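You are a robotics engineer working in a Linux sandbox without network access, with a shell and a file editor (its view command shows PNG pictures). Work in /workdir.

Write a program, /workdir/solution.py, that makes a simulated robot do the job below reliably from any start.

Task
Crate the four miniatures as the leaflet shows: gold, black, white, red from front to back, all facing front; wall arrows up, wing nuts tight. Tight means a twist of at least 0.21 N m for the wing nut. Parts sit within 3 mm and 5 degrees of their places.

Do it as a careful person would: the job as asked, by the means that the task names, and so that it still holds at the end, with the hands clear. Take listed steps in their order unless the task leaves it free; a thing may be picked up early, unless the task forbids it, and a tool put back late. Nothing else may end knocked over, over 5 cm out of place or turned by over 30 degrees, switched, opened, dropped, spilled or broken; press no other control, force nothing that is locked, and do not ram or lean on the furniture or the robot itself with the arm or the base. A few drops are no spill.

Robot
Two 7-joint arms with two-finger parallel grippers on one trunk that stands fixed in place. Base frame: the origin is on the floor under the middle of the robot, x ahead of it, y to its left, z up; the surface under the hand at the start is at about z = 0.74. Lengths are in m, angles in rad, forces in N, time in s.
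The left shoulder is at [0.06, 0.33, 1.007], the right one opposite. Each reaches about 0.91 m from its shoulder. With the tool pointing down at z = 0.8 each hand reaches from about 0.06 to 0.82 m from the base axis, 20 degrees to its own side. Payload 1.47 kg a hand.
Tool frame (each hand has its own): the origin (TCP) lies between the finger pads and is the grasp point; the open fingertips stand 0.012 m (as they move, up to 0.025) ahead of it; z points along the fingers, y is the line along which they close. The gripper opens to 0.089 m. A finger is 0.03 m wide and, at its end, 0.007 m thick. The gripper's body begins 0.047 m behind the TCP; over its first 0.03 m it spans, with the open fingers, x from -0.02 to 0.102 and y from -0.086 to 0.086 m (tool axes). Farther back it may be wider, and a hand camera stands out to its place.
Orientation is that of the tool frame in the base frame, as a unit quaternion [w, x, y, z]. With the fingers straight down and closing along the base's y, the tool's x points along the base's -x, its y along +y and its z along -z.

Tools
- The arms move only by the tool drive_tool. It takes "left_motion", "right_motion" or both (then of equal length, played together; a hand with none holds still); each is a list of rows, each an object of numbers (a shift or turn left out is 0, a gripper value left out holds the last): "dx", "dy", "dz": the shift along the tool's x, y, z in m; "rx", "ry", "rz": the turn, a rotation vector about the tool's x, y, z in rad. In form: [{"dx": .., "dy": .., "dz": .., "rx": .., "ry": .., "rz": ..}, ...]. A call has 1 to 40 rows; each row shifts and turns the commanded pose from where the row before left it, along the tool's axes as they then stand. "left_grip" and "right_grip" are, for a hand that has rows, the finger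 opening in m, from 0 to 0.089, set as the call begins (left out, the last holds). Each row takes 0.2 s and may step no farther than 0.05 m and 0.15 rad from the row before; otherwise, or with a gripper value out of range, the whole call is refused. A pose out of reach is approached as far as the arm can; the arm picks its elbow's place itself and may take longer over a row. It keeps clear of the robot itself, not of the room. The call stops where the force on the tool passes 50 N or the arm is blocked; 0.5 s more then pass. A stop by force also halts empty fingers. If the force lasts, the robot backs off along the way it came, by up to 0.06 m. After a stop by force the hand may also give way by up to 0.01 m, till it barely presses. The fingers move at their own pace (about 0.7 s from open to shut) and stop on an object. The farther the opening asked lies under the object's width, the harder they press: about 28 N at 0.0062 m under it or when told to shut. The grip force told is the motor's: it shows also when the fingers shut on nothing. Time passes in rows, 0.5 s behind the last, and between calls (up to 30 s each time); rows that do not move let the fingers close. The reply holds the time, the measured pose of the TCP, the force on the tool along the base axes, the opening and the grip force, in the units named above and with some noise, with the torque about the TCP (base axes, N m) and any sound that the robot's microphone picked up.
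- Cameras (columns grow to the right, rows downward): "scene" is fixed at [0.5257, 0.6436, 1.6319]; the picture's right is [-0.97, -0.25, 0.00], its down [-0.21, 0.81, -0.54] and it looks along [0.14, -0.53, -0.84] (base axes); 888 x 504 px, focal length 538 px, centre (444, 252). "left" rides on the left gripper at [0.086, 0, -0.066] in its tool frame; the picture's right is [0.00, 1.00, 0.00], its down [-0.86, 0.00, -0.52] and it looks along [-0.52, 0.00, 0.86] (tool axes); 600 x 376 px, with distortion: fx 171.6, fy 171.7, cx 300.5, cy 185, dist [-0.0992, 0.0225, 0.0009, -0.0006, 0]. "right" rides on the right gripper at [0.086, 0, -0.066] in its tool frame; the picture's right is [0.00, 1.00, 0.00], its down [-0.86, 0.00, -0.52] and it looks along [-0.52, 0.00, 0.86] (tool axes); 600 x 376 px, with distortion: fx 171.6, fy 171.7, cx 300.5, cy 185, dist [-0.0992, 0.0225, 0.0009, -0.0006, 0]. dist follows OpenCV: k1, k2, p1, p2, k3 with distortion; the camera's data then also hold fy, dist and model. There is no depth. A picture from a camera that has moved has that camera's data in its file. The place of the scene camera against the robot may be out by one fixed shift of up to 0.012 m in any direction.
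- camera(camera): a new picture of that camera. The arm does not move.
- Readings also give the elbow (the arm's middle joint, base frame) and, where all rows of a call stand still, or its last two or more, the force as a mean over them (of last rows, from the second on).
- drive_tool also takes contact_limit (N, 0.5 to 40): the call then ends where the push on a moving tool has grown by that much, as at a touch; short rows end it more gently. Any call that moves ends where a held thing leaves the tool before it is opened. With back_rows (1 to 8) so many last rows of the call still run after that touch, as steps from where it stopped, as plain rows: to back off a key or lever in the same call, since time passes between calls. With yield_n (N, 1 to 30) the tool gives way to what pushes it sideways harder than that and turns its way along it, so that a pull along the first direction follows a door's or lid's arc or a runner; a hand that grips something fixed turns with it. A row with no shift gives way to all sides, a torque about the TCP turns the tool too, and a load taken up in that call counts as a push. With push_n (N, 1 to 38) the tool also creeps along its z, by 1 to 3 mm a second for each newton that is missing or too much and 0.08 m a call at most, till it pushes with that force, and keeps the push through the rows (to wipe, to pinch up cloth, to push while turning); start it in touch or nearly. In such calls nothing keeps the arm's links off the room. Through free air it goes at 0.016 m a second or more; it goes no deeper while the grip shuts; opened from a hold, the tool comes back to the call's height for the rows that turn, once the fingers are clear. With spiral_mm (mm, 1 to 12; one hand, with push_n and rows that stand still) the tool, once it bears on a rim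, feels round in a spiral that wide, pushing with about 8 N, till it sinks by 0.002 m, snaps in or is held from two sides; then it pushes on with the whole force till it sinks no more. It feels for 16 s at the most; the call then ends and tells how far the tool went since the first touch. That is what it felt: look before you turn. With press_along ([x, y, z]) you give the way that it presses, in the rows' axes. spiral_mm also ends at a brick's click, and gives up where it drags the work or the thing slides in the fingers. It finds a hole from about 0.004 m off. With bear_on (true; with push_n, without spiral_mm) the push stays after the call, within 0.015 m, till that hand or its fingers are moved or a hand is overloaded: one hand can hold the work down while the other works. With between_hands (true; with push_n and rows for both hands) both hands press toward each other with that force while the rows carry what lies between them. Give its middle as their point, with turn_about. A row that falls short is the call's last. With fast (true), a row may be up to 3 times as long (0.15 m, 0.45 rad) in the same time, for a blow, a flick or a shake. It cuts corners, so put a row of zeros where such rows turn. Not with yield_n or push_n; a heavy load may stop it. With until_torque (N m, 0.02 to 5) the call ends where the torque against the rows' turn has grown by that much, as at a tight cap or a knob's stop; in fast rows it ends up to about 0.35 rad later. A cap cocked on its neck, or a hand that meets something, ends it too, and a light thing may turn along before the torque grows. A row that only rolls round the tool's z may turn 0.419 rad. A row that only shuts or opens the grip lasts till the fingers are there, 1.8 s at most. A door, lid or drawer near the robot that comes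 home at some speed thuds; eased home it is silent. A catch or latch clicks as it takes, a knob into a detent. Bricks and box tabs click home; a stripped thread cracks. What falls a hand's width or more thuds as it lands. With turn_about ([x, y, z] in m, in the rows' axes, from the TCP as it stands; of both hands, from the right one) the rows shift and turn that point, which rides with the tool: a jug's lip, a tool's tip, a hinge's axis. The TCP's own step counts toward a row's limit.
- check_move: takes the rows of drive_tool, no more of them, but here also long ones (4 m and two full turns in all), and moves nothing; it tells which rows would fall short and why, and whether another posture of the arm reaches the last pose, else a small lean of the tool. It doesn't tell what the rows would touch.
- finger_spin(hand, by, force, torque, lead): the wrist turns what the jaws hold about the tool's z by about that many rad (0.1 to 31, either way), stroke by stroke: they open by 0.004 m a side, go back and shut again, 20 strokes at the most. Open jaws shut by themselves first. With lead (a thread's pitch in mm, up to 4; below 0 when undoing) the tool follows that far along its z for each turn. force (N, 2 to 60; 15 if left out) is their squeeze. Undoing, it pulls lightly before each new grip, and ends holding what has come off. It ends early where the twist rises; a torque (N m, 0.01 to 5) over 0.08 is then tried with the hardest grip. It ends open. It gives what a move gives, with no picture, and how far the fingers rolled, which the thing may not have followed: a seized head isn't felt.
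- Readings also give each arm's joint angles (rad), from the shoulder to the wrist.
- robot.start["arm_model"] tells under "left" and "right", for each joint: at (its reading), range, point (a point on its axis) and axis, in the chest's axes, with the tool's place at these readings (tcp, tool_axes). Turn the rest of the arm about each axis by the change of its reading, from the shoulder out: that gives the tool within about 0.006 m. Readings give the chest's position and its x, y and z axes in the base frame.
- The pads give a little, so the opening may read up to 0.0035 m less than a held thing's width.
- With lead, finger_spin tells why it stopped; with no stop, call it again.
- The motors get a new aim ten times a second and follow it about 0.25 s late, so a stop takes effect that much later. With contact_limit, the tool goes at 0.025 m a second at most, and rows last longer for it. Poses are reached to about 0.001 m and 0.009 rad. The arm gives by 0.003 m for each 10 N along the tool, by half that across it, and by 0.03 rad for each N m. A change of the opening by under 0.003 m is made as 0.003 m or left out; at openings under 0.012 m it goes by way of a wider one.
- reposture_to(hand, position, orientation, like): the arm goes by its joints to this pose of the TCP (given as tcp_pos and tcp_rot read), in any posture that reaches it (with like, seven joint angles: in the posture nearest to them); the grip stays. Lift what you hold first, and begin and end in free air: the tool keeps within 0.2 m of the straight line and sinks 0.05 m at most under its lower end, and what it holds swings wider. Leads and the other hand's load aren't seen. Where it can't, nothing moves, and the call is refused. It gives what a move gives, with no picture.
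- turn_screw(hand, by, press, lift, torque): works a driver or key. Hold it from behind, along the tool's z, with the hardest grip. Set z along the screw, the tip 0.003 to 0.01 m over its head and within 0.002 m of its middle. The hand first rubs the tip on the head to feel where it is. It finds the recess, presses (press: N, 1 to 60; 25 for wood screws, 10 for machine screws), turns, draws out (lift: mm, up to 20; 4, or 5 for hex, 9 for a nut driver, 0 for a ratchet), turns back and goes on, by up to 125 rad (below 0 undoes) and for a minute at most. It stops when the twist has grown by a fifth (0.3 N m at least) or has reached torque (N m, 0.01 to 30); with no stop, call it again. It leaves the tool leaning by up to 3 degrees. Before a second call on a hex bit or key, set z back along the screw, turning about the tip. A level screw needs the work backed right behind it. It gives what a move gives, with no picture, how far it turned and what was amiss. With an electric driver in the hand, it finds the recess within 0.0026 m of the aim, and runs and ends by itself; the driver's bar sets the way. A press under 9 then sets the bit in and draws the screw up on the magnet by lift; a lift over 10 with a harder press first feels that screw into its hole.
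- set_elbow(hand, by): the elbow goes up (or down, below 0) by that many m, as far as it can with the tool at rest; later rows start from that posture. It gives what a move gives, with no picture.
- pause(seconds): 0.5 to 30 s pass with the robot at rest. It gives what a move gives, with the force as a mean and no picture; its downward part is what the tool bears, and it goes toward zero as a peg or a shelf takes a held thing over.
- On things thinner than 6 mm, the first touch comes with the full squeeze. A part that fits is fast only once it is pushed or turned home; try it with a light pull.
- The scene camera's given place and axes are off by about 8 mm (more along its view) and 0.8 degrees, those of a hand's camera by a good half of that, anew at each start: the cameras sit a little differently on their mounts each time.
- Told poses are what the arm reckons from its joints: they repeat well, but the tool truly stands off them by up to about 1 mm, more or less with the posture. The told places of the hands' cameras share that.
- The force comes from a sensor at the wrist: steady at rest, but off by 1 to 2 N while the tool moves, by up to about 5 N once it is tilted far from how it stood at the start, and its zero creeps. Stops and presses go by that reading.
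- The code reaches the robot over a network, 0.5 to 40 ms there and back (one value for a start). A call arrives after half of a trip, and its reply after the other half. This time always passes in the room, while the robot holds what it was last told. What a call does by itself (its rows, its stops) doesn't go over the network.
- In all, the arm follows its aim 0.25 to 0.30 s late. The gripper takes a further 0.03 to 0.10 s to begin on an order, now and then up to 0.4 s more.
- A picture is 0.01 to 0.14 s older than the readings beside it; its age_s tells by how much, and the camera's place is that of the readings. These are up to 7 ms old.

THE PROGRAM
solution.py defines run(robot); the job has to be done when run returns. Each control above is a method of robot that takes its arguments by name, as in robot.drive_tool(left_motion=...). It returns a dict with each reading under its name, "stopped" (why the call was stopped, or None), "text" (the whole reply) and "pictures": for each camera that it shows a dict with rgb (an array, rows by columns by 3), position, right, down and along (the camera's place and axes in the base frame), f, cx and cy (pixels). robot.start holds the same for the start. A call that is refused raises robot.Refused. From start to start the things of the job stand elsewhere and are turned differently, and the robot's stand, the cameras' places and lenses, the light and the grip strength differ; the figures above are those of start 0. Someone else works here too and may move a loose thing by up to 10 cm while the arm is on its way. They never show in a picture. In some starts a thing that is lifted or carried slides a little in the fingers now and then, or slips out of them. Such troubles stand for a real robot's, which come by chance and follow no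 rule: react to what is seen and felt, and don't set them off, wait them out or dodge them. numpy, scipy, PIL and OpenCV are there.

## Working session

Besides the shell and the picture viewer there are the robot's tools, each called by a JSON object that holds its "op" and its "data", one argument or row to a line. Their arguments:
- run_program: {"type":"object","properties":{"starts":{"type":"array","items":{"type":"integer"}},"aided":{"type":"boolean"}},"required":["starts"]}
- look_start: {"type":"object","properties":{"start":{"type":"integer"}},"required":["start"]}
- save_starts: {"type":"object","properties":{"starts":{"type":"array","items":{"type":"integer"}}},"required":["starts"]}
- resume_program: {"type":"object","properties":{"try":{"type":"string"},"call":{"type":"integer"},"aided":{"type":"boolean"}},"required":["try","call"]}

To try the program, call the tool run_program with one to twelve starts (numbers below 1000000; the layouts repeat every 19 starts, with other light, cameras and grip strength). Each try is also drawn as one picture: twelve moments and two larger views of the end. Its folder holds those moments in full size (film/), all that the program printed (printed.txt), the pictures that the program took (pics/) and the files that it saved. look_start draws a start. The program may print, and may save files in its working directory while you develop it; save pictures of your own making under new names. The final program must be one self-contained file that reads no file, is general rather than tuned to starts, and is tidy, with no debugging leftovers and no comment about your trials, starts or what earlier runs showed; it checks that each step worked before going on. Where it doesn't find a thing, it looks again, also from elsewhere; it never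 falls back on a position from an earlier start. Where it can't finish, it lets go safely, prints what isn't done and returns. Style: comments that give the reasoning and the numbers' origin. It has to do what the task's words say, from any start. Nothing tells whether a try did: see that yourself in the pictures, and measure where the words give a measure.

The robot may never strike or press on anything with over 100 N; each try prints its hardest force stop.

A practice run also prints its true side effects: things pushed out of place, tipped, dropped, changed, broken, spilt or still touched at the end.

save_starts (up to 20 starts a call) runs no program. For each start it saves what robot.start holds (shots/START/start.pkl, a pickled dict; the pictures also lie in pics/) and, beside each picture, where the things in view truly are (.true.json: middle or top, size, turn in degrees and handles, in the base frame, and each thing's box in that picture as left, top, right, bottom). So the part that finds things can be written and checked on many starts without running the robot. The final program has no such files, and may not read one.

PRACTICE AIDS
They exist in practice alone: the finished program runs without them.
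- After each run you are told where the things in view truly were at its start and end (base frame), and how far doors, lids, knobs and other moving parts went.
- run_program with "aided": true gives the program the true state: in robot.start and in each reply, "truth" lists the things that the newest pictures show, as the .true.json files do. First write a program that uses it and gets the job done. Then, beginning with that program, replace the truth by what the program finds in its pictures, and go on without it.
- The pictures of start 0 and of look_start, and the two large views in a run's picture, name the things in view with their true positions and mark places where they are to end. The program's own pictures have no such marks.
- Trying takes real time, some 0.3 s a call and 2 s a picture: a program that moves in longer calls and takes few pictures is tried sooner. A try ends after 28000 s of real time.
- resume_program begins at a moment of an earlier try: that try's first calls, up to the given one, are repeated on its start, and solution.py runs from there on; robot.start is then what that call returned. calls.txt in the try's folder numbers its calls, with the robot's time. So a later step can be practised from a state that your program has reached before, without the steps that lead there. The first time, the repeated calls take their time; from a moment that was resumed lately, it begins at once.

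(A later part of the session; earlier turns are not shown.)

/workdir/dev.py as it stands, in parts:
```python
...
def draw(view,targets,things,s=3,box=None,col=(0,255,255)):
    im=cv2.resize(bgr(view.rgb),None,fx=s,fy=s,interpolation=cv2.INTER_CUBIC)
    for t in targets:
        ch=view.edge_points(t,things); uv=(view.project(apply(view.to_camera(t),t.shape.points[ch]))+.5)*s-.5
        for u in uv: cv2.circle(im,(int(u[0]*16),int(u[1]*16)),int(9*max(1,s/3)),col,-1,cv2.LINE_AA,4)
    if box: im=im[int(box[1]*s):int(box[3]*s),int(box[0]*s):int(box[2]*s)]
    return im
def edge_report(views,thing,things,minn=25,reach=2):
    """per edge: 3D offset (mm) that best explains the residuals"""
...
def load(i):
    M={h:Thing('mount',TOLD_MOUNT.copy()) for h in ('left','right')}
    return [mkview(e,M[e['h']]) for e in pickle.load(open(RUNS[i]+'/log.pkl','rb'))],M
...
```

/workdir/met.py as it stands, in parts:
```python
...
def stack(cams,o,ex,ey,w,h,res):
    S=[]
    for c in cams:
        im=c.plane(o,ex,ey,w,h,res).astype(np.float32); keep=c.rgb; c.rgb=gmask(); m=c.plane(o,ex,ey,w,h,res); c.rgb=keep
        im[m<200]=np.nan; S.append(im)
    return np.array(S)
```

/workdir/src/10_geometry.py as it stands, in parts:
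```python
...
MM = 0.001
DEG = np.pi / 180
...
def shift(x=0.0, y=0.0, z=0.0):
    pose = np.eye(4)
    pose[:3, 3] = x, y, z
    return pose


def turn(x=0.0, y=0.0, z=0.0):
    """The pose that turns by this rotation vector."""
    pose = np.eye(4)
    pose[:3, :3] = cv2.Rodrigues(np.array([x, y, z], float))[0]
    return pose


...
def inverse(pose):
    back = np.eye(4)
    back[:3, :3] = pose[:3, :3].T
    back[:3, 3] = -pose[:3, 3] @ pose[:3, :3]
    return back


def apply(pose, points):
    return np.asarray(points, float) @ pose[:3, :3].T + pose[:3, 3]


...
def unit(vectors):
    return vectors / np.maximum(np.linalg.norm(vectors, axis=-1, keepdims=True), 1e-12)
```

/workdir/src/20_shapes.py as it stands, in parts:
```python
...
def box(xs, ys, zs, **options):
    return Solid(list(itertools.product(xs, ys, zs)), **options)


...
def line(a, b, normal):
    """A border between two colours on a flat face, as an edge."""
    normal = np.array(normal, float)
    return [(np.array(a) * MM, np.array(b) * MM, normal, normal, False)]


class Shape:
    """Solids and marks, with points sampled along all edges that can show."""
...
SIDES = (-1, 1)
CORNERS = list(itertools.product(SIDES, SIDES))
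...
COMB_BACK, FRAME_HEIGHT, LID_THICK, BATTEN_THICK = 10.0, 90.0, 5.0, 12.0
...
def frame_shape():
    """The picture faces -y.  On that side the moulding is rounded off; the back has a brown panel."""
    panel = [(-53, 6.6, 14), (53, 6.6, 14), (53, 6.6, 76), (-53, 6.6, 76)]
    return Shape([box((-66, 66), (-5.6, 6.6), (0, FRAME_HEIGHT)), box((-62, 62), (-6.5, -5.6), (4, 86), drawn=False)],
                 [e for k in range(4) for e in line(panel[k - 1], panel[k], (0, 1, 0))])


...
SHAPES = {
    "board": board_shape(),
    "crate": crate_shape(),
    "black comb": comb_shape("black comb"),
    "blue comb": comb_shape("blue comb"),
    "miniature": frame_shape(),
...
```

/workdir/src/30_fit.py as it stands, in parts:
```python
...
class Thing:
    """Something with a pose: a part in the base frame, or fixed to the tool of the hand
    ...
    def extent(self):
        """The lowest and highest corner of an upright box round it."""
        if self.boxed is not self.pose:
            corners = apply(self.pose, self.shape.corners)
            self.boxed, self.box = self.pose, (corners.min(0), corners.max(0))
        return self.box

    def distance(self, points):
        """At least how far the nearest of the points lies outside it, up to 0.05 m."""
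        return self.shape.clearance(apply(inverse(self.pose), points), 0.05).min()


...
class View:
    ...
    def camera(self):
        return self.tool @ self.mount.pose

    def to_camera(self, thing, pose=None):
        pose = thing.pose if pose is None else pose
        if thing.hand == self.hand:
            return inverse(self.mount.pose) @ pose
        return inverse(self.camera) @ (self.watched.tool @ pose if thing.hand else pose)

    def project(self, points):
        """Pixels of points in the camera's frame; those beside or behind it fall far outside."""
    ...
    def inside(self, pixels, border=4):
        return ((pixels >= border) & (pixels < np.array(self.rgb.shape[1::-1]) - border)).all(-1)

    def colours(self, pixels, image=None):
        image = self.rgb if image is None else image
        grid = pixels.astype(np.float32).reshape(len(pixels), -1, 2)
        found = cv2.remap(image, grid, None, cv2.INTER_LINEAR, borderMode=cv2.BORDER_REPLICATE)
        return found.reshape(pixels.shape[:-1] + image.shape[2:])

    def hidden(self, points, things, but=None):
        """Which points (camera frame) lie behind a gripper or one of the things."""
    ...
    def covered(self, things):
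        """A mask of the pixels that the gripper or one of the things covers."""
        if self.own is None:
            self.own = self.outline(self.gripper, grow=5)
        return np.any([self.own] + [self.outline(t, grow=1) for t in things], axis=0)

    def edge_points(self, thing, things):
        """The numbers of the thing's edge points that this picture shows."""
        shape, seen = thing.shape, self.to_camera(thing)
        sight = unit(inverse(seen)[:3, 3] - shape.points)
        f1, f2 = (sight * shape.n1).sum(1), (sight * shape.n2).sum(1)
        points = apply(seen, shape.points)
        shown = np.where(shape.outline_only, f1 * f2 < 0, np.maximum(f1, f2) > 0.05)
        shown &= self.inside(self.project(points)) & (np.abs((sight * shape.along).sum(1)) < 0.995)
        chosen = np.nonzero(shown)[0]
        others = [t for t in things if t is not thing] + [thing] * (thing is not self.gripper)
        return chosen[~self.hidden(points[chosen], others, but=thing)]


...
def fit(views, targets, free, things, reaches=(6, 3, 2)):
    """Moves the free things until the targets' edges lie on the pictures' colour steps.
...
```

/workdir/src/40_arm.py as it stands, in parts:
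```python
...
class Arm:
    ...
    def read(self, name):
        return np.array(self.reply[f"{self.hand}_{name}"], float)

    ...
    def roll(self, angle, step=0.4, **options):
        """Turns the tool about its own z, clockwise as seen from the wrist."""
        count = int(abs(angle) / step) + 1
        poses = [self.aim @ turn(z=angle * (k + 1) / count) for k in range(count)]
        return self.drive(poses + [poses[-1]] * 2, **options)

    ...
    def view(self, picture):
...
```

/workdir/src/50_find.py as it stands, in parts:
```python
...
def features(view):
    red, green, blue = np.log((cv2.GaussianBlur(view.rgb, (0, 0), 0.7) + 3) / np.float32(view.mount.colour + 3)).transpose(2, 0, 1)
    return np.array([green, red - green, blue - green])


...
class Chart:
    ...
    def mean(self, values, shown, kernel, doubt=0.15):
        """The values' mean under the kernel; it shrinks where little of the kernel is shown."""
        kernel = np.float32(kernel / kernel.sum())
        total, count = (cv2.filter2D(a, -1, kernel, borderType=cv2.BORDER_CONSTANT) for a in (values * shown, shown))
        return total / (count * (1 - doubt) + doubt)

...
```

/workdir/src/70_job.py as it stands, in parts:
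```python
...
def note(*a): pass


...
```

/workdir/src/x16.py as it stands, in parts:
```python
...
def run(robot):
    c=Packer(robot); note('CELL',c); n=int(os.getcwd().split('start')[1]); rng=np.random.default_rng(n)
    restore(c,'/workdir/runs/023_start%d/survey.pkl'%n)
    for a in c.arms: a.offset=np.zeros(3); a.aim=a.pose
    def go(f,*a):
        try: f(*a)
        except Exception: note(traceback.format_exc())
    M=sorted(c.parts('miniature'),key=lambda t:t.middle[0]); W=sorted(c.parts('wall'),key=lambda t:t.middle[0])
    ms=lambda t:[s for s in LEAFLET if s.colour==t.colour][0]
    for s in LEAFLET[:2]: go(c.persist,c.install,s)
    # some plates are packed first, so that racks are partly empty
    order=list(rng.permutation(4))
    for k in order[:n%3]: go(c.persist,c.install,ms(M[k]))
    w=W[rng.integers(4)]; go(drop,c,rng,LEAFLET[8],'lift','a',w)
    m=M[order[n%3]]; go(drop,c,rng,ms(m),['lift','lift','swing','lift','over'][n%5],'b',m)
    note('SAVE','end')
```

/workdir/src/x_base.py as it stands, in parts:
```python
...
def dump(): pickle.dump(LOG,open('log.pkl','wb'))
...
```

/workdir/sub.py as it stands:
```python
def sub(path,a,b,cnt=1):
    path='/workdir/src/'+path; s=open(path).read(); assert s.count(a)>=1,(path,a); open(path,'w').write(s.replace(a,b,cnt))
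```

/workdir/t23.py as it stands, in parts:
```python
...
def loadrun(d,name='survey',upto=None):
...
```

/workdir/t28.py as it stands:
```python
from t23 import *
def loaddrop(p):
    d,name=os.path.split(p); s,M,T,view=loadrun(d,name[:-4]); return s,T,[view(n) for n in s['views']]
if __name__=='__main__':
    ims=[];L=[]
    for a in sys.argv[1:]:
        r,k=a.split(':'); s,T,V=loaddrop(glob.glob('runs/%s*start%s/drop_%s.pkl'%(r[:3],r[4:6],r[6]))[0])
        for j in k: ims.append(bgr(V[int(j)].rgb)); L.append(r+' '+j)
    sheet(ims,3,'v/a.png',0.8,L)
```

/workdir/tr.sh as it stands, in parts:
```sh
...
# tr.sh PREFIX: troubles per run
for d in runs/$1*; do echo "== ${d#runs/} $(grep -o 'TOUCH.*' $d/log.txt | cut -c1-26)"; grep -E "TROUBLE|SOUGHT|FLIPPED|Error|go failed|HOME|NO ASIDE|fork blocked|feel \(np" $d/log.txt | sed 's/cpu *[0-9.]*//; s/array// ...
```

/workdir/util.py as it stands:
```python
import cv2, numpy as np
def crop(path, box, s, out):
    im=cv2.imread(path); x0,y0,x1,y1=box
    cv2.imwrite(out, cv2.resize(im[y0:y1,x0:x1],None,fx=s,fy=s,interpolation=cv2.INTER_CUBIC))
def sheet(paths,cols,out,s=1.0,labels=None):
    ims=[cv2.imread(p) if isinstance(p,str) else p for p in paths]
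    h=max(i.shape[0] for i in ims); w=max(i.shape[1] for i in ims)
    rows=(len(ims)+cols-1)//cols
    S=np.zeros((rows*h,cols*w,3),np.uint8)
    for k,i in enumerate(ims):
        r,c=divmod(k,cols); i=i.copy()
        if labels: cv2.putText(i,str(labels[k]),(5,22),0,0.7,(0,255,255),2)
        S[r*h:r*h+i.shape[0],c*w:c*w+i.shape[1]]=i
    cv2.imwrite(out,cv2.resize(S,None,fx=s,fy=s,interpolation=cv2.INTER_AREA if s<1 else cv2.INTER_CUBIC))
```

```bash
cd /workdir; cat > src/55_locate.py <<'E'


# ------------------------------------------------------------------ finding a part that has fallen

class Sketch:
    """The straight edges in a picture that no known thing accounts for."""

    def __init__(self, view, things):
        self.view, self.eye = view, view.camera[:3, 3]
        red, green, blue = np.log(cv2.resize(view.rgb, None, fx=2, fy=2) + 20).transpose(2, 0, 1)
        layers = (100 * (green - 3), 128 + 200 * (red - green), 128 + 200 * (blue - green))
        found = [cv2.createLineSegmentDetector(scale=0.5).detect(np.uint8(a.clip(0, 255)))[0] for a in layers]
        ends = np.vstack([f.reshape(-1, 2, 2) for f in found if f is not None] + [np.zeros((0, 2, 2))]) / 2 - 0.25
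        known = self.drawing([view.project(apply(view.to_camera(t), t.shape.points[k, None] + [[-2 * MM], [2 * MM]] * t.shape.along[k, None]))
                              for t in things for k in [view.edge_points(t, things)]], 1)
        known[view.covered([])] = -1
        ends = ends[np.linalg.norm(ends[:, 1] - ends[:, 0], axis=1) > 7]
        samples = np.linspace(ends[:, 0], ends[:, 1], 8, axis=1)
        ends = ends[self.shows(known, samples, (ends[:, 1] - ends[:, 0])[:, None]).mean(1) < 0.6]
        self.marks = self.drawing([ends], 3)
        ends = ends[np.argsort(-np.linalg.norm(ends[:, 1] - ends[:, 0], axis=1))[:250]]
        flat_ends = cv2.undistortPoints(((ends - view.centre) / view.focal).reshape(-1, 1, 2), np.eye(3), view.lens)
        self.rays = np.c_[flat_ends[:, 0], np.ones(2 * len(ends))].reshape(-1, 2, 3) @ view.camera[:3, :3].T

    @staticmethod
    def sector(directions):
        return np.int32(np.arctan2(directions[..., 1], directions[..., 0]) % np.pi * 16 / np.pi) % 16

    def drawing(self, groups, width):
        """A picture of lines in which each bit of a pixel stands for one of 16 directions."""
        ends, marks = np.vstack(groups), np.zeros(self.view.rgb.shape[:2], np.int32)
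        sectors = self.sector(ends[:, 1] - ends[:, 0])
        for sector in range(16):
            layer = np.zeros(marks.shape, np.uint8)
            cv2.polylines(layer, np.int32(ends[(sectors - sector + 1) % 16 < 3] * 16), False, 1, width + 1, shift=4)
            marks |= np.int32(layer) << sector
        return marks

    def shows(self, marks, pixels, directions):
        columns, rows = np.moveaxis(np.int32(pixels + 0.5).clip(0, np.array(marks.shape[::-1]) - 1), -1, 0)
        return (marks[rows, columns] >> self.sector(directions) & 1) * self.view.inside(pixels, 0)

    def supports(self, starts, ends):
        """For edges in the base frame, the share of their length that lies on a line of the sketch."""
        pixels = self.view.pixels(np.linspace(starts, ends, 7, axis=-2))
        return self.shows(self.marks, (pixels[..., 1:, :] + pixels[..., :-1, :]) / 2, np.diff(pixels, axis=-2)).mean(-1)


def stray_edges(sketches, low, high, count=60):
    """Edges in space, within a box, that several sketches show.  Each line of one picture is cut with
    the plane that a line of another spans with its eye; the remaining pictures then have to agree."""
    edges = []
    for a, b in itertools.permutations(sketches, 2):
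        planes = unit(np.cross(b.rays[:, 0], b.rays[:, 1]))
        slope = np.einsum("iek,jk->ije", a.rays, planes)
        ends = a.eye + (planes @ (b.eye - a.eye))[:, None, None] / (slope[..., None] + 1e-12) * a.rays[:, None]
        length = np.linalg.norm(ends[..., 1, :] - ends[..., 0, :], axis=-1)
        # Planes that meet at under 9 degrees leave the depth open.
        crossing = np.abs(unit(np.cross(a.rays[:, 0], a.rays[:, 1])) @ planes.T) < np.cos(9 * DEG)
        ends = ends[((ends > low) & (ends < high)).all((-1, -2)) & crossing & (length > 0.02) & (length < 0.19)]
        edges.append(ends[b.supports(ends[:, 0], ends[:, 1]) > 0.6])
    edges, found = np.vstack(edges), []
    scores = (sum(s.supports(edges[:, 0], edges[:, 1]) for s in sketches) - 1.8) * np.linalg.norm(edges[:, 1] - edges[:, 0], axis=1) ** 0.5
    while len(found) < count and scores.max(initial=0) > 0:
        found.append(edges[scores.argmax()])
        scores[np.minimum(*(np.abs(edges - ends).max((1, 2)) for ends in (found[-1], found[-1][::-1]))) < 6 * MM] = 0
    return found


def bulk(kind):
    """The middle and size of the block that makes up most of a part."""
    low, high = (SHAPES[kind].low[0], SHAPES[kind].high[0]) if kind == "lid" else SHAPES[kind].bounds
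    return (low + high) / 2, high - low


def blocks_along(edge, size):
    """Poses of a block's middle such that one of its long edges starts at an end of this edge."""
    poses, rolls = [], np.arange(0, 360, 5)[:, None] * DEG
    for (start, end), axis, side in itertools.product((edge, edge[::-1]), range(3), SIDES):
        if size[axis] > max(0.08, np.linalg.norm(end - start) - 0.01):
            along = unit(end - start)
            level = unit(np.cross(along, (0.01, 0.01, 1)))
            across = np.cos(rolls) * level + np.sin(rolls) * np.cross(along, level)
            axes = np.roll(np.stack([along + 0 * across, across, np.cross(along, across)], -1), axis, -1)
            pose = np.tile(np.eye(4), (len(rolls), 1, 1))
            pose[:, :3, :3], pose[:, :3, 3] = axes, start + axes @ (size / 2 * np.roll((1, 1, side), axis))
            poses.append(pose)
    return poses


def block_scores(poses, size, sketches):
    """The length of each block's visible edges that the sketches show."""
    scores = np.zeros(len(poses))
    for sketch in sketches:
        eye = np.einsum("nk,nkj->nj", sketch.eye - poses[:, :3, 3], poses[:, :3, :3])
        for axis, signs in itertools.product(range(3), CORNERS):
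            if size[axis] > 0.02:
                middle = np.roll((0, *signs), axis) * size / 2
                shown = (eye * np.sign(middle) > size / 2).any(1)
                ends = [poses[shown, :3, :3] @ (middle + side * size * np.eye(3)[axis] / 2) + poses[shown, :3, 3] for side in SIDES]
                scores[shown] += size[axis] * sketch.supports(*ends) ** 2
    return scores


def likenesses(kind, pose):
    """The poses in which a part fills nearly the same block as it does in this one."""
    middle, size = bulk(kind)
    turns = [t for t in Rotation.create_group("O") if np.abs(np.abs(t.apply(size)) - size).max() < 7 * MM]
    return [pose @ shift(*middle) @ turn(*t.as_rotvec()) @ shift(*-middle) for t in turns]


TUMBLED = (0.005, 0.005, 0.005, 0.06, 0.06, 0.06)


def locate(kind, views, things, near):
    """A part in any pose within 0.25 m of a point, or None.  Each stray edge is taken for one of its own,
    the part is turned about that edge, and the best matches are fitted."""
    sketches, (middle, size) = [Sketch(view, things) for view in views], bulk(kind)
    ground = min(t.extent[0][2] for t in things) - 4 * MM
    edges = stray_edges(sketches, np.r_[near[:2] - 0.25, ground], np.r_[near[:2] + 0.25, ground + 0.33])
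    poses = np.vstack([p for edge in edges for p in blocks_along(edge, size)] + [np.zeros((0, 4, 4))])
    poses = poses[poses[:, 2, 3] - np.abs(poses[:, 2, :3]) @ size / 2 > ground]
    scores, tries = block_scores(poses, size, sketches), []

    def judge(pose, reaches):
        part = Thing(kind, pose)
        (support, count), = fit(views, [part], {part: TUMBLED}, things, reaches)
        sunk = max(0, -min(t.distance(apply(part.pose, part.shape.skin)) for t in things) - 3 * MM)
        return support * count / (count + 100) - 20 * sunk, part

    for _ in range(min(len(poses), 12)):
        best = poses[scores.argmax()]
        tries.append(judge(best @ shift(*-middle), (6, 3, 2)))
        note('     try %.2f %.2f' % (scores.max(), tries[-1][0]), tries[-1][1].middle * 1000, tries[-1][1].pose[2, :3])
        alike = np.abs(np.abs(best[:3, :3].T @ poses[:, :3, :3]) @ size - size).max(1) < 0.02
        scores[alike & (np.linalg.norm(poses[:, :3, 3] - best[:3, 3], axis=1) < 0.012)] = 0
    tries = [judge(pose, (4, 3, 2)) for _, part in sorted(tries, key=lambda t: -t[0])[:2] for pose in likenesses(kind, part.pose)]
    score, part = max(tries, key=lambda t: t[0], default=(0, None))
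    note('   located %.2f' % score, part and (part.middle * 1000, part.pose[2, :3]))
    return part if score > 0.45 else None
E
cat > t29.py <<'E'
from t28 import *
import dev
dev.note=lambda *a: print(*a) if os.environ.get('V') or 'try' not in a[0] else None
def case(r):
    if r[-1] in 'abcdefg':
        s,T,V=loaddrop(glob.glob('runs/%s*start%s/drop_%s.pkl'%(r[:3],r[4:-1],r[-1]))[0]); return s['kind'],T,V,s['dropped'][:3,3],s
    d='runs/023_start'+r; s,M,T,view=loadrun(d,'end'); L=[l for l in open(d+'/log.txt') if 'SOUGHT' in l][-1]
    n=eval(L[L.rindex('['):]); return 'miniature',T,[view(k) for k in n],np.array([.57,.22,.8] if r=='64' else [.69,.09,.8]),s
if __name__=='__main__':
    ims=[];L=[]
    for r in sys.argv[1:]:
        kind,T,V,near,s=case(r); t0=time.time(); print(r,kind,end=' '); p=locate(kind,V,T,near); print('      %.1f s'%(time.time()-t0))
        if p:
            s['found']=p.pose; pickle.dump(p.pose,open('v/found_%s.pkl'%r,'wb')); v=V[0]; u=v.pixels(p.middle).clip((80,70),(520,306))
            ims.append(draw(v,[p],T+[p],2,(u[0]-80,u[1]-70,u[0]+80,u[1]+70))[:278,:318]); L.append(r)
    sheet(ims,4,'v/a.png',1,L)
E
V=1 python t29.py 024_54a 024_62b; python t29.py 024_54a 024_62b 024_64b 024_72b 024_60a 024_55b 64 66
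```

```text
024_54a wall      try 2.19 0.61 [577.3  434.42 803.97] [-0.   -0.74  0.67]
     try 1.74 0.63 [576.87 434.42 804.24] [-0.01  0.74 -0.68]
     try 1.67 0.40 [566.57 434.66 805.17] [-0.01 -0.55 -0.84]
     try 1.61 0.45 [583.15 434.56 800.96] [-0.01 -0.77 -0.64]
     try 1.61 0.46 [571.89 433.67 797.32] [-0.1  -0.74  0.67]
     try 1.60 0.44 [575.73 434.52 805.92] [0.01 0.85 0.53]
     try 1.58 0.59 [685.66 245.48 745.77] [-0.01  1.   -0.  ]
     try 1.54 0.40 [570.14 434.07 799.74] [-0.04 -0.61  0.79]
     try 1.52 0.48 [572.91 434.38 803.15] [0.02 0.78 0.62]
     try 1.48 0.38 [589.93 417.29 793.17] [-0.67 -0.74 -0.  ]
     try 1.41 0.38 [471.26 442.59 831.18] [ 0.02 -1.    0.01]
     try 1.41 0.26 [560.97 436.63 787.25] [-0.04 -0.56 -0.83]
   located 0.61 (array([577.26, 434.42, 803.94]), array([-0.01,  0.74, -0.67]))
      4.9 s
024_62b miniature      try 2.64 0.71 [547.09 271.53 768.69] [-0.01 -1.   -0.02]
     try 2.62 0.71 [547.19 271.55 768.67] [ 0.01 -1.    0.02]
     try 2.60 0.71 [547.11 271.55 768.55] [-0.01 -1.   -0.01]
     try 2.55 0.71 [547.09 271.52 768.72] [ 0.01 -1.    0.01]
     try 2.28 0.62 [547.   271.68 767.24] [-0.01  1.    0.01]
     try 2.20 0.71 [547.08 271.54 768.71] [-0.01 -1.   -0.02]
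     try 2.17 0.72 [546.98 271.68 767.5 ] [-0.01  1.    0.01]
     try 2.15 0.71 [547.1  271.53 768.59] [ 0.01 -1.    0.02]
     try 2.14 0.72 [546.98 271.68 767.58] [-0.01  1.    0.01]
     try 2.14 0.71 [547.12 271.54 768.6 ] [-0.01 -1.   -0.01]
     try 2.09 0.72 [546.98 271.68 767.54] [ 0.01  1.   -0.  ]
     try 2.05 0.72 [547.01 271.69 767.48] [0.01 1.   0.  ]
   located 0.72 (array([546.98, 271.68, 767.53]), array([ 0.01,  1.  , -0.01]))
      4.9 s
024_54a wall    located 0.61 (array([577.26, 434.42, 803.94]), array([-0.01,  0.74, -0.67]))
      4.6 s
024_62b miniature    located 0.72 (array([546.98, 271.68, 767.53]), array([ 0.01,  1.  , -0.01]))
      4.9 s
024_64b miniature    located 0.47 (array([662.99,  61.63, 817.09]), array([-0.  , -0.44, -0.9 ]))
      5.1 s
024_72b miniature    located 0.69 (array([556.83, 182.8 , 821.56]), array([-0.52, -0.01, -0.85]))
      4.8 sTraceback (most recent call last):
  File "/workdir/t29.py", line 12, in <module>
    kind,T,V,near,s=case(r); t0=time.time(); print(r,kind,end=' '); p=locate(kind,V,T,near); print('      %.1f s'%(time.time()-t0))
                    ~~~~^^^
  File "/workdir/t29.py", line 6, in case
    s,T,V=loaddrop(glob.glob('runs/%s*start%s/drop_%s.pkl'%(r[:3],r[4:-1],r[-1]))[0]); return s['kind'],T,V,s['dropped'][:3,3],s
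                   ~~~~~~~~~~~~~~~~~~~~~~~~~~~~~~~~~~~~~~~~~~~~~~~~~~~~~~~~~~~~~~^^^
IndexError: list index out of range
```

View /workdir/v/a.png

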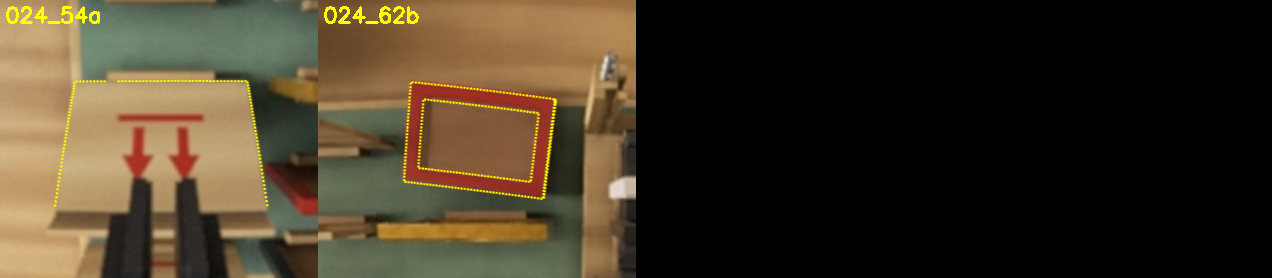

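```bash
cd /workdir; tail -3 runs/024_start60/log.txt | cut -c1-150; V=1 python t29.py 024_64b; python t29.py 024_64b 024_72b 024_55b 64 66 024_66b 024_72a; python - <<'E'
import pickle
for r,k in (('64','b'),('54','a'),('62','b')):
    s=pickle.load(open('runs/024_start%s/drop_%s.pkl'%(r,k),'rb')); print([t for t in s['truth'] if t.get('tilt',0)>5 and 'nut' not in t['name']])
E
```

```text
 186.7 cpu  9.3    shut 13.2 [ 0.  -0.1  0.1] 25.5
 204.5 cpu  9.5 DROP b miniature black lift [306.92 169.27 854.7 ] [19, 20, 21, 22, 23]
 204.5 cpu  9.5 SAVE end
024_64b miniature      try 1.86 0.40 [670.17  62.18 813.77] [-0.03 -0.51  0.86]
     try 1.67 0.40 [658.13  60.74 818.89] [ 0.05 -0.76  0.65]
     try 1.65 0.39 [689.84  62.25 810.01] [-0.01 -0.09  1.  ]
     try 1.62 0.35 [676.77  70.26 796.3 ] [ 0.07 -0.41 -0.91]
     try 1.56 0.40 [670.    61.74 813.55] [ 0.    0.29 -0.96]
     try 1.52 0.45 [663.6   61.55 816.6 ] [ 0.    0.44 -0.9 ]
     try 1.44 0.35 [677.91  57.82 795.45] [ 0.02 -0.39  0.92]
     try 1.42 0.35 [700.07  63.06 790.07] [ 0.13  0.82 -0.56]
     try 1.37 0.34 [676.45  73.67 809.01] [-0.07 -0.41 -0.91]
     try 1.35 0.35 [696.74  61.24 760.57] [ 0.01 -0.99  0.13]
     try 1.34 0.44 [697.85  76.16 787.22] [-0.01 -0.89  0.45]
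     try 1.32 0.37 [653.61  72.95 784.33] [ 0.01 -0.12 -0.99]
   located 0.47 (array([662.99,  61.63, 817.09]), array([-0.  , -0.44, -0.9 ]))
      5.2 s
024_64b miniature    located 0.47 (array([662.99,  61.63, 817.09]), array([-0.  , -0.44, -0.9 ]))
      5.4 s
024_72b miniature    located 0.69 (array([556.83, 182.8 , 821.56]), array([-0.52, -0.01, -0.85]))
      5.4 s
024_55b miniature    located 0.72 (array([406.69, 216.99, 791.74]), array([ 0.  ,  0.01, -1.  ]))
      5.0 s
64 miniature    located 0.68 (array([571.55, 219.26, 777.67]), array([ 0.01,  0.92, -0.4 ]))
      3.7 s
66 miniature    located 0.62 (array([697.44,  96.04, 824.17]), array([ 0.  , -0.72,  0.7 ]))
      3.9 s
024_66b miniature    located 0.70 (array([587.54, 274.99, 793.79]), array([-0.  ,  0.01,  1.  ]))
      4.7 s
024_72a wall    located 0.75 (array([406.19, 443.16, 803.74]), array([-0., -0., -1.]))
      4.4 s
[{'name': 'white framed miniature', 'centre': [0.673, 0.062, 0.829], 'size': [0.132, 0.013, 0.09], 'yaw': -89.0, 'tilt': 34, 'foot_top_z': [0.788, 0.87]}]
[{'name': 'crate wall', 'centre': [0.578, 0.435, 0.804], 'size': [0.146, 0.005, 0.112], 'yaw': -90.0, 'tilt': 48, 'foot_top_z': [0.765, 0.843]}]
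[{'name': 'red framed miniature', 'centre': [0.547, 0.272, 0.769], 'size': [0.132, 0.013, 0.09], 'yaw': 83.0, 'tilt': 90, 'foot_top_z': [0.763, 0.776]}]
```

View /workdir/v/a.png

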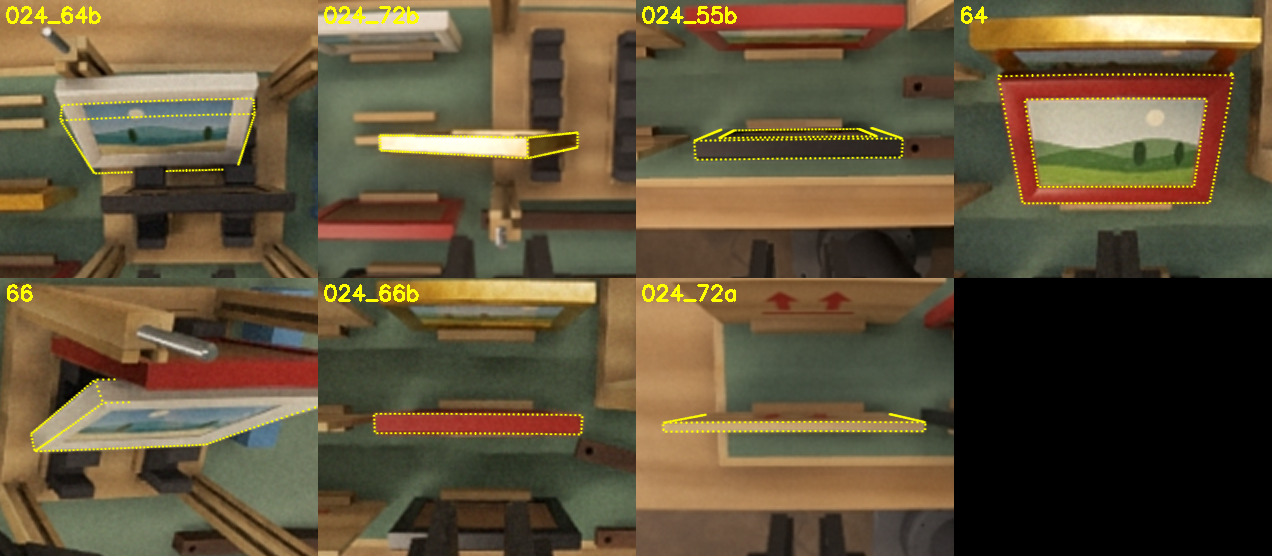

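```bash
cd /workdir; cat > t30.py <<'E'
from t29 import *
kind,T,V,near,s=case('024_64b'); mid,size=bulk(kind)
P=shift(.673,.062,.829)@turn(z=-89*DEG)@turn(x=-34*DEG); p=Thing(kind,P@shift(*-mid)); print(fit(V,[p],{p:TUMBLED},T,(3,2)),p.middle*1e3)
S=[Sketch(v,T) for v in V]; print(block_scores((p.pose@shift(*mid))[None],size,S),[len(k.rays) for k in S])
E=stray_edges(S,np.r_[near[:2]-.25,.736],np.r_[near[:2]+.25,1.06])
for e in E:
    q=apply(inverse(p.pose),e)*1e3
    if np.abs(q[:,1]).max()<12: print(q[0].round(),q[1].round())
ims=[]
for k in S[:4]:
    v=k.view; im=cv2.resize(bgr(v.rgb),None,fx=3,fy=3,interpolation=cv2.INTER_CUBIC); u=v.pixels(p.middle)
    for a,b in (v.pixels(k.eye+k.rays)+.5)*3: cv2.line(im,tuple(np.int32(a)),tuple(np.int32(b)),(0,255,255),1)
    x,y=np.int32(u*3); ims.append(im[max(y-150,0):max(y-150,0)+300,max(x-170,0):max(x-170,0)+340])
sheet(ims,4,'v/a.png',1,list('abcd'))
E
python t30.py
```

```text
[(np.float64(0.7627624758648287), 880)] [673.61  61.95 828.33]
[1.98] [250, 250, 250, 250, 250]
[51. -3. 28.] [-59.   0.  24.]
[57.  1. 22.] [-51.  -4.  30.]
[54.  6. 18.] [-52.  -0.  25.]
[52. -6. 33.] [-54.  -4.  30.]
[54. -2. 28.] [-51.  -3.  28.]
[63.  5. 10.] [-51.  -4.  31.]
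[47.  2. 20.] [-58.  -1.  25.]
[-54.   2.  73.] [51. -2. 75.]
[52.  2. 74.] [-51.  -6.  77.]
[49. -5. 77.] [-51.  -5.  77.]
[45.  7. 14.] [-53.  -4.  31.]
[43. 11.  8.] [-52.  -5.  31.]
[-67.   0.  73.] [56.  3. 73.]
[52. -4. 76.] [-45.  -6.  78.]
[-60.  -3.  76.] [70. -1. 76.]
[-58.   2.  23.] [31. -5. 29.]
[ 55. -10.  39.] [-44. -12.  42.]
[-53.  -2.  28.] [32. 11.  9.]
[-48.  -2.  -4.] [49.  2. -8.]
[-52.  -4.  31.] [32.  6. 16.]
[-54.   1.  24.] [32.  2. 21.]
[-52.  -4.  31.] [32. -0. 24.]
[-52.  -4.  31.] [31. -4. 29.]
[52. -1. 27.] [-49.  -9.  37.]
[58.  1. 21.] [-53. -10.  46.]
[-56.   4.  20.] [31. -9. 35.]
[-50.   2. -10.] [ 49.   3. -11.]
[28. -6. 28.] [-51.   1.  27.]
[-55.   5.  -9.] [88. -5. -4.]
[-56.   5. -10.] [ 87.   8. -14.]
[-51.  -4.  31.] [26.  3. 17.]
[-58.  11.  70.] [49. -1. 75.]
```

View /workdir/v/a.png

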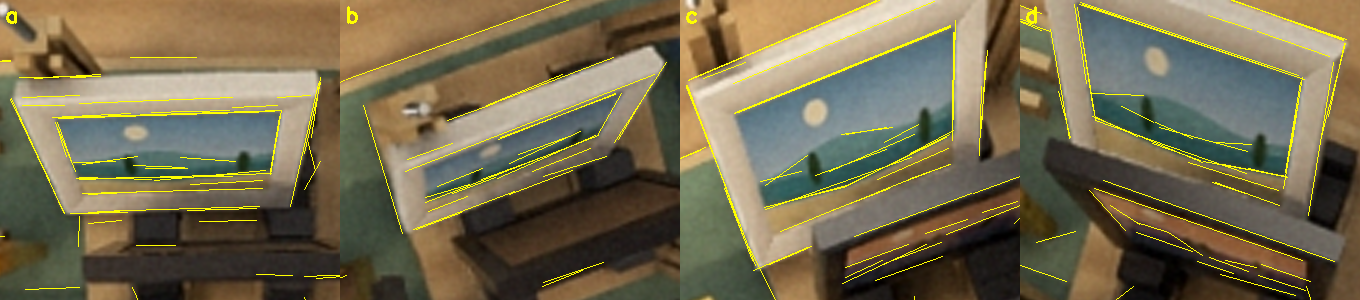

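```bash
cd /workdir; cat > /tmp/e3.py <<'E'
from sub import sub
import re
s=open('src/55_locate.py').read()
a=s.index('def stray_edges'); b=s.index('def bulk')
s=s[:a]+'''def stray_edges(sketches, low, high, count=150):
    """Edges in space, within a box, that several sketches show.  Each line of one picture is cut with the planes
    that the lines of another span with its eye; of these cuts, the one that all pictures agree on best is kept."""
    edges, scores = [], []
    for sketch in sketches:
        planes = [(unit(np.cross(s.rays[:, 0], s.rays[:, 1])), s.eye) for s in sketches if s is not sketch]
        normals, away = np.vstack([n for n, _ in planes]), np.concatenate([n @ (eye - sketch.eye) for n, eye in planes])
        for rays in sketch.rays:
            cuts = sketch.eye + (away[:, None] / (normals @ rays.T + 1e-12))[..., None] * rays
            lengths = np.linalg.norm(cuts[:, 1] - cuts[:, 0], axis=1)
            # Planes that meet at under 9 degrees leave the depth open.
            good = (((cuts > low) & (cuts < high)).all((1, 2)) & (lengths > 0.02) & (lengths < 0.19)
                    & (np.abs(normals @ unit(np.cross(*rays))) < np.cos(9 * DEG)))
            if good.any():
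                support = sum(s.supports(cuts[good, 0], cuts[good, 1]) for s in sketches)
                edges.append(cuts[good][support.argmax()])
                scores.append((support.max() - 1.8) * lengths[good][support.argmax()] ** 0.5)
    found = []
    for k in np.argsort(scores)[::-1]:
        if scores[k] > 0 and all(min(np.abs(edges[k] - e).max(), np.abs(edges[k] - e[::-1]).max()) > 4 * MM for e in found):
            found.append(edges[k])
    return found[:count]


'''+s[b:]
open('src/55_locate.py','w').write(s)
sub('55_locate.py','[:250]]','[:400]]')
sub('20_shapes.py','''    """The picture faces -y.  On that side the moulding is rounded off; the back has a brown panel."""
    panel = [(-53, 6.6, 14), (53, 6.6, 14), (53, 6.6, 76), (-53, 6.6, 76)]
    return Shape([box((-66, 66), (-5.6, 6.6), (0, FRAME_HEIGHT)), box((-62, 62), (-6.5, -5.6), (4, 86), drawn=False)],
                 [e for k in range(4) for e in line(panel[k - 1], panel[k], (0, 1, 0))])''','''    """The picture faces -y and lies sunk in a moulding that is rounded off; the back has a brown panel."""
    marks = [e for y, x, z, side in ((6.6, 53, 31, 1), (-1.5, 52, 31, -1))
             for rim in [[(-x, y, 45 - z), (x, y, 45 - z), (x, y, 45 + z), (-x, y, 45 + z)]]
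             for k in range(4) for e in line(rim[k - 1], rim[k], (0, side, 0))]
    return Shape([box((-66, 66), (-5.6, 6.6), (0, FRAME_HEIGHT)), box((-62, 62), (-6.5, -5.6), (4, 86), drawn=False)], marks)''')
sub('30_fit.py','''        return chosen[~self.hidden(points[chosen], others, but=thing)]''','''        # A mark may lie a little sunk in its face, so it is tested 10 mm nearer to the eye.
        points -= 0.01 * unit(points) * (shape.n1 == shape.n2).all(1, keepdims=True)
        return chosen[~self.hidden(points[chosen], others, but=thing)]''')
E
python /tmp/e3.py; cat > t31.py <<'E'
from t28 import *
V=[];import copy
# front and back edges of racked miniatures
for d in ('runs/023_start55','runs/023_start62','runs/023_start66','runs/023_start72'):
    s,M,T,view=loadrun(d); V=[view(n) for n in range(2,14)]
    for t in T:
        if t.kind=='miniature' and t.colour in('white','red'):
            R=edge_report(V,t,T,12,3); print(d[-2:],t.colour,*['%s:%s/%.1f'%(np.int32(p.round()),np.round(dd,1),w) for p,al,dd,sg,n,w in R if abs(p[1]+1.5)<.1])
E
python t31.py | sed 's/  */ /g'; python t29.py 024_54a 024_62b 024_64b 024_72b 024_55b 64 66
```

```text
55 red
55 white [-52 -2 45]:[ 0.8 -0.1 0. ]/0.4 [ 0 -2 14]:[-0. -0.6 -0.4]/0.5 [52 -2 45]:[ 0.6 -0.4 0. ]/0.6
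62 red
62 white
66 red
66 white [-52 -2 45]:[ 0.7 -0.1 0. ]/0.4 [ 0 -2 14]:[-0. -0.6 -0.4]/0.5 [52 -2 45]:[ 0.5 -0.3 0. ]/0.7
72 red
72 white [-52 -2 45]:[ 0.3 -0.1 -0. ]/0.5 [ 0 -2 14]:[-0. -0.7 -0.5]/0.4 [52 -2 45]:[ 0.4 -0.3 0. ]/0.8
024_54a wall    located 0.61 (array([577.26, 434.42, 803.94]), array([-0.  ,  0.74, -0.67]))
      9.9 s
024_62b miniature    located 0.72 (array([546.98, 271.68, 767.52]), array([ 0.01,  1.  , -0.01]))
      11.4 s
024_64b miniature    located 0.69 (array([673.02,  61.98, 828.34]), array([-0.  , -0.55, -0.83]))
      12.6 s
024_72b miniature    located 0.69 (array([556.83, 182.81, 821.56]), array([-0.52, -0.01, -0.85]))
      12.4 s
024_55b miniature    located 0.71 (array([405.53, 216.91, 791.86]), array([ 0.  , -0.02, -1.  ]))
      11.4 s
64 miniature    located 0.70 (array([570.28, 219.24, 780.64]), array([-0.  , -0.91, -0.43]))
      8.8 s
66 miniature    located 0.56 (array([698.5 ,  95.31, 822.81]), array([ 0.01,  0.72, -0.69]))
      7.5 s
```

```bash
cd /workdir; sed -i 's/(-1.5, 52, 31, -1)/(-2, 52, 31, -1)/' src/20_shapes.py; cat > t31.py <<'E'
from t28 import *
ims=[];L=[]
for d in ('runs/023_start55','runs/023_start62','runs/023_start72'):
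  for k,col in enumerate(('red','white','black','gold')):
    s,M,T,view=loadrun(d,'step%d'%(2+k)); t=[t for t in T if t.colour==col][0]; v=view(s['n']-1)
    xs,zs=np.meshgrid(np.arange(-66,66,.5),np.arange(90,0,-.5)); P=np.stack([xs,0*xs-2,zs],-1)*MM
    px=v.pixels(apply(t.pose,P)); ims.append(bgr(v.colours(px))); L.append(d[-2:]+col)
    F=features(v).transpose(1,2,0); g=lambda z0,z1: np.median(v.colours(px[(zs>z0)&(zs<z1)&(abs(xs)<42)][None],F)[0],0)
    print(L[-1],'sky',g(56,70),'low',g(20,34))
sheet(ims,4,'v/a.png',1,L)
E
python t31.py
```

```text
55red sky [0.17 0.12 0.11] low [-0.08  0.12 -0.27]
55white sky [ 0.03 -0.08  0.32] low [-0.19  0.05  0.02]
55black sky [-0.2   0.34 -0.26] low [-0.29  0.3  -0.29]
55gold sky [-0.11  0.    0.25] low [-0.47  0.13 -0.44]
62red sky [0.02 0.16 0.11] low [-0.33  0.21 -0.31]
62white sky [-0.16 -0.03  0.32] low [-0.33  0.17 -0.03]
62black sky [-0.18  0.37 -0.27] low [-0.29  0.34 -0.28]
62gold sky [-0.11 -0.03  0.27] low [-0.56  0.06 -0.58]
72red sky [0.19 0.15 0.07] low [-0.22  0.34 -0.3 ]
72white sky [-0.12  0.21  0.03] low [-0.36  0.28 -0.18]
72black sky [-0.14  0.35 -0.27] low [-0.3   0.3  -0.27]
72gold sky [-0.04 -0.01  0.23] low [-0.4   0.1  -0.45]
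```

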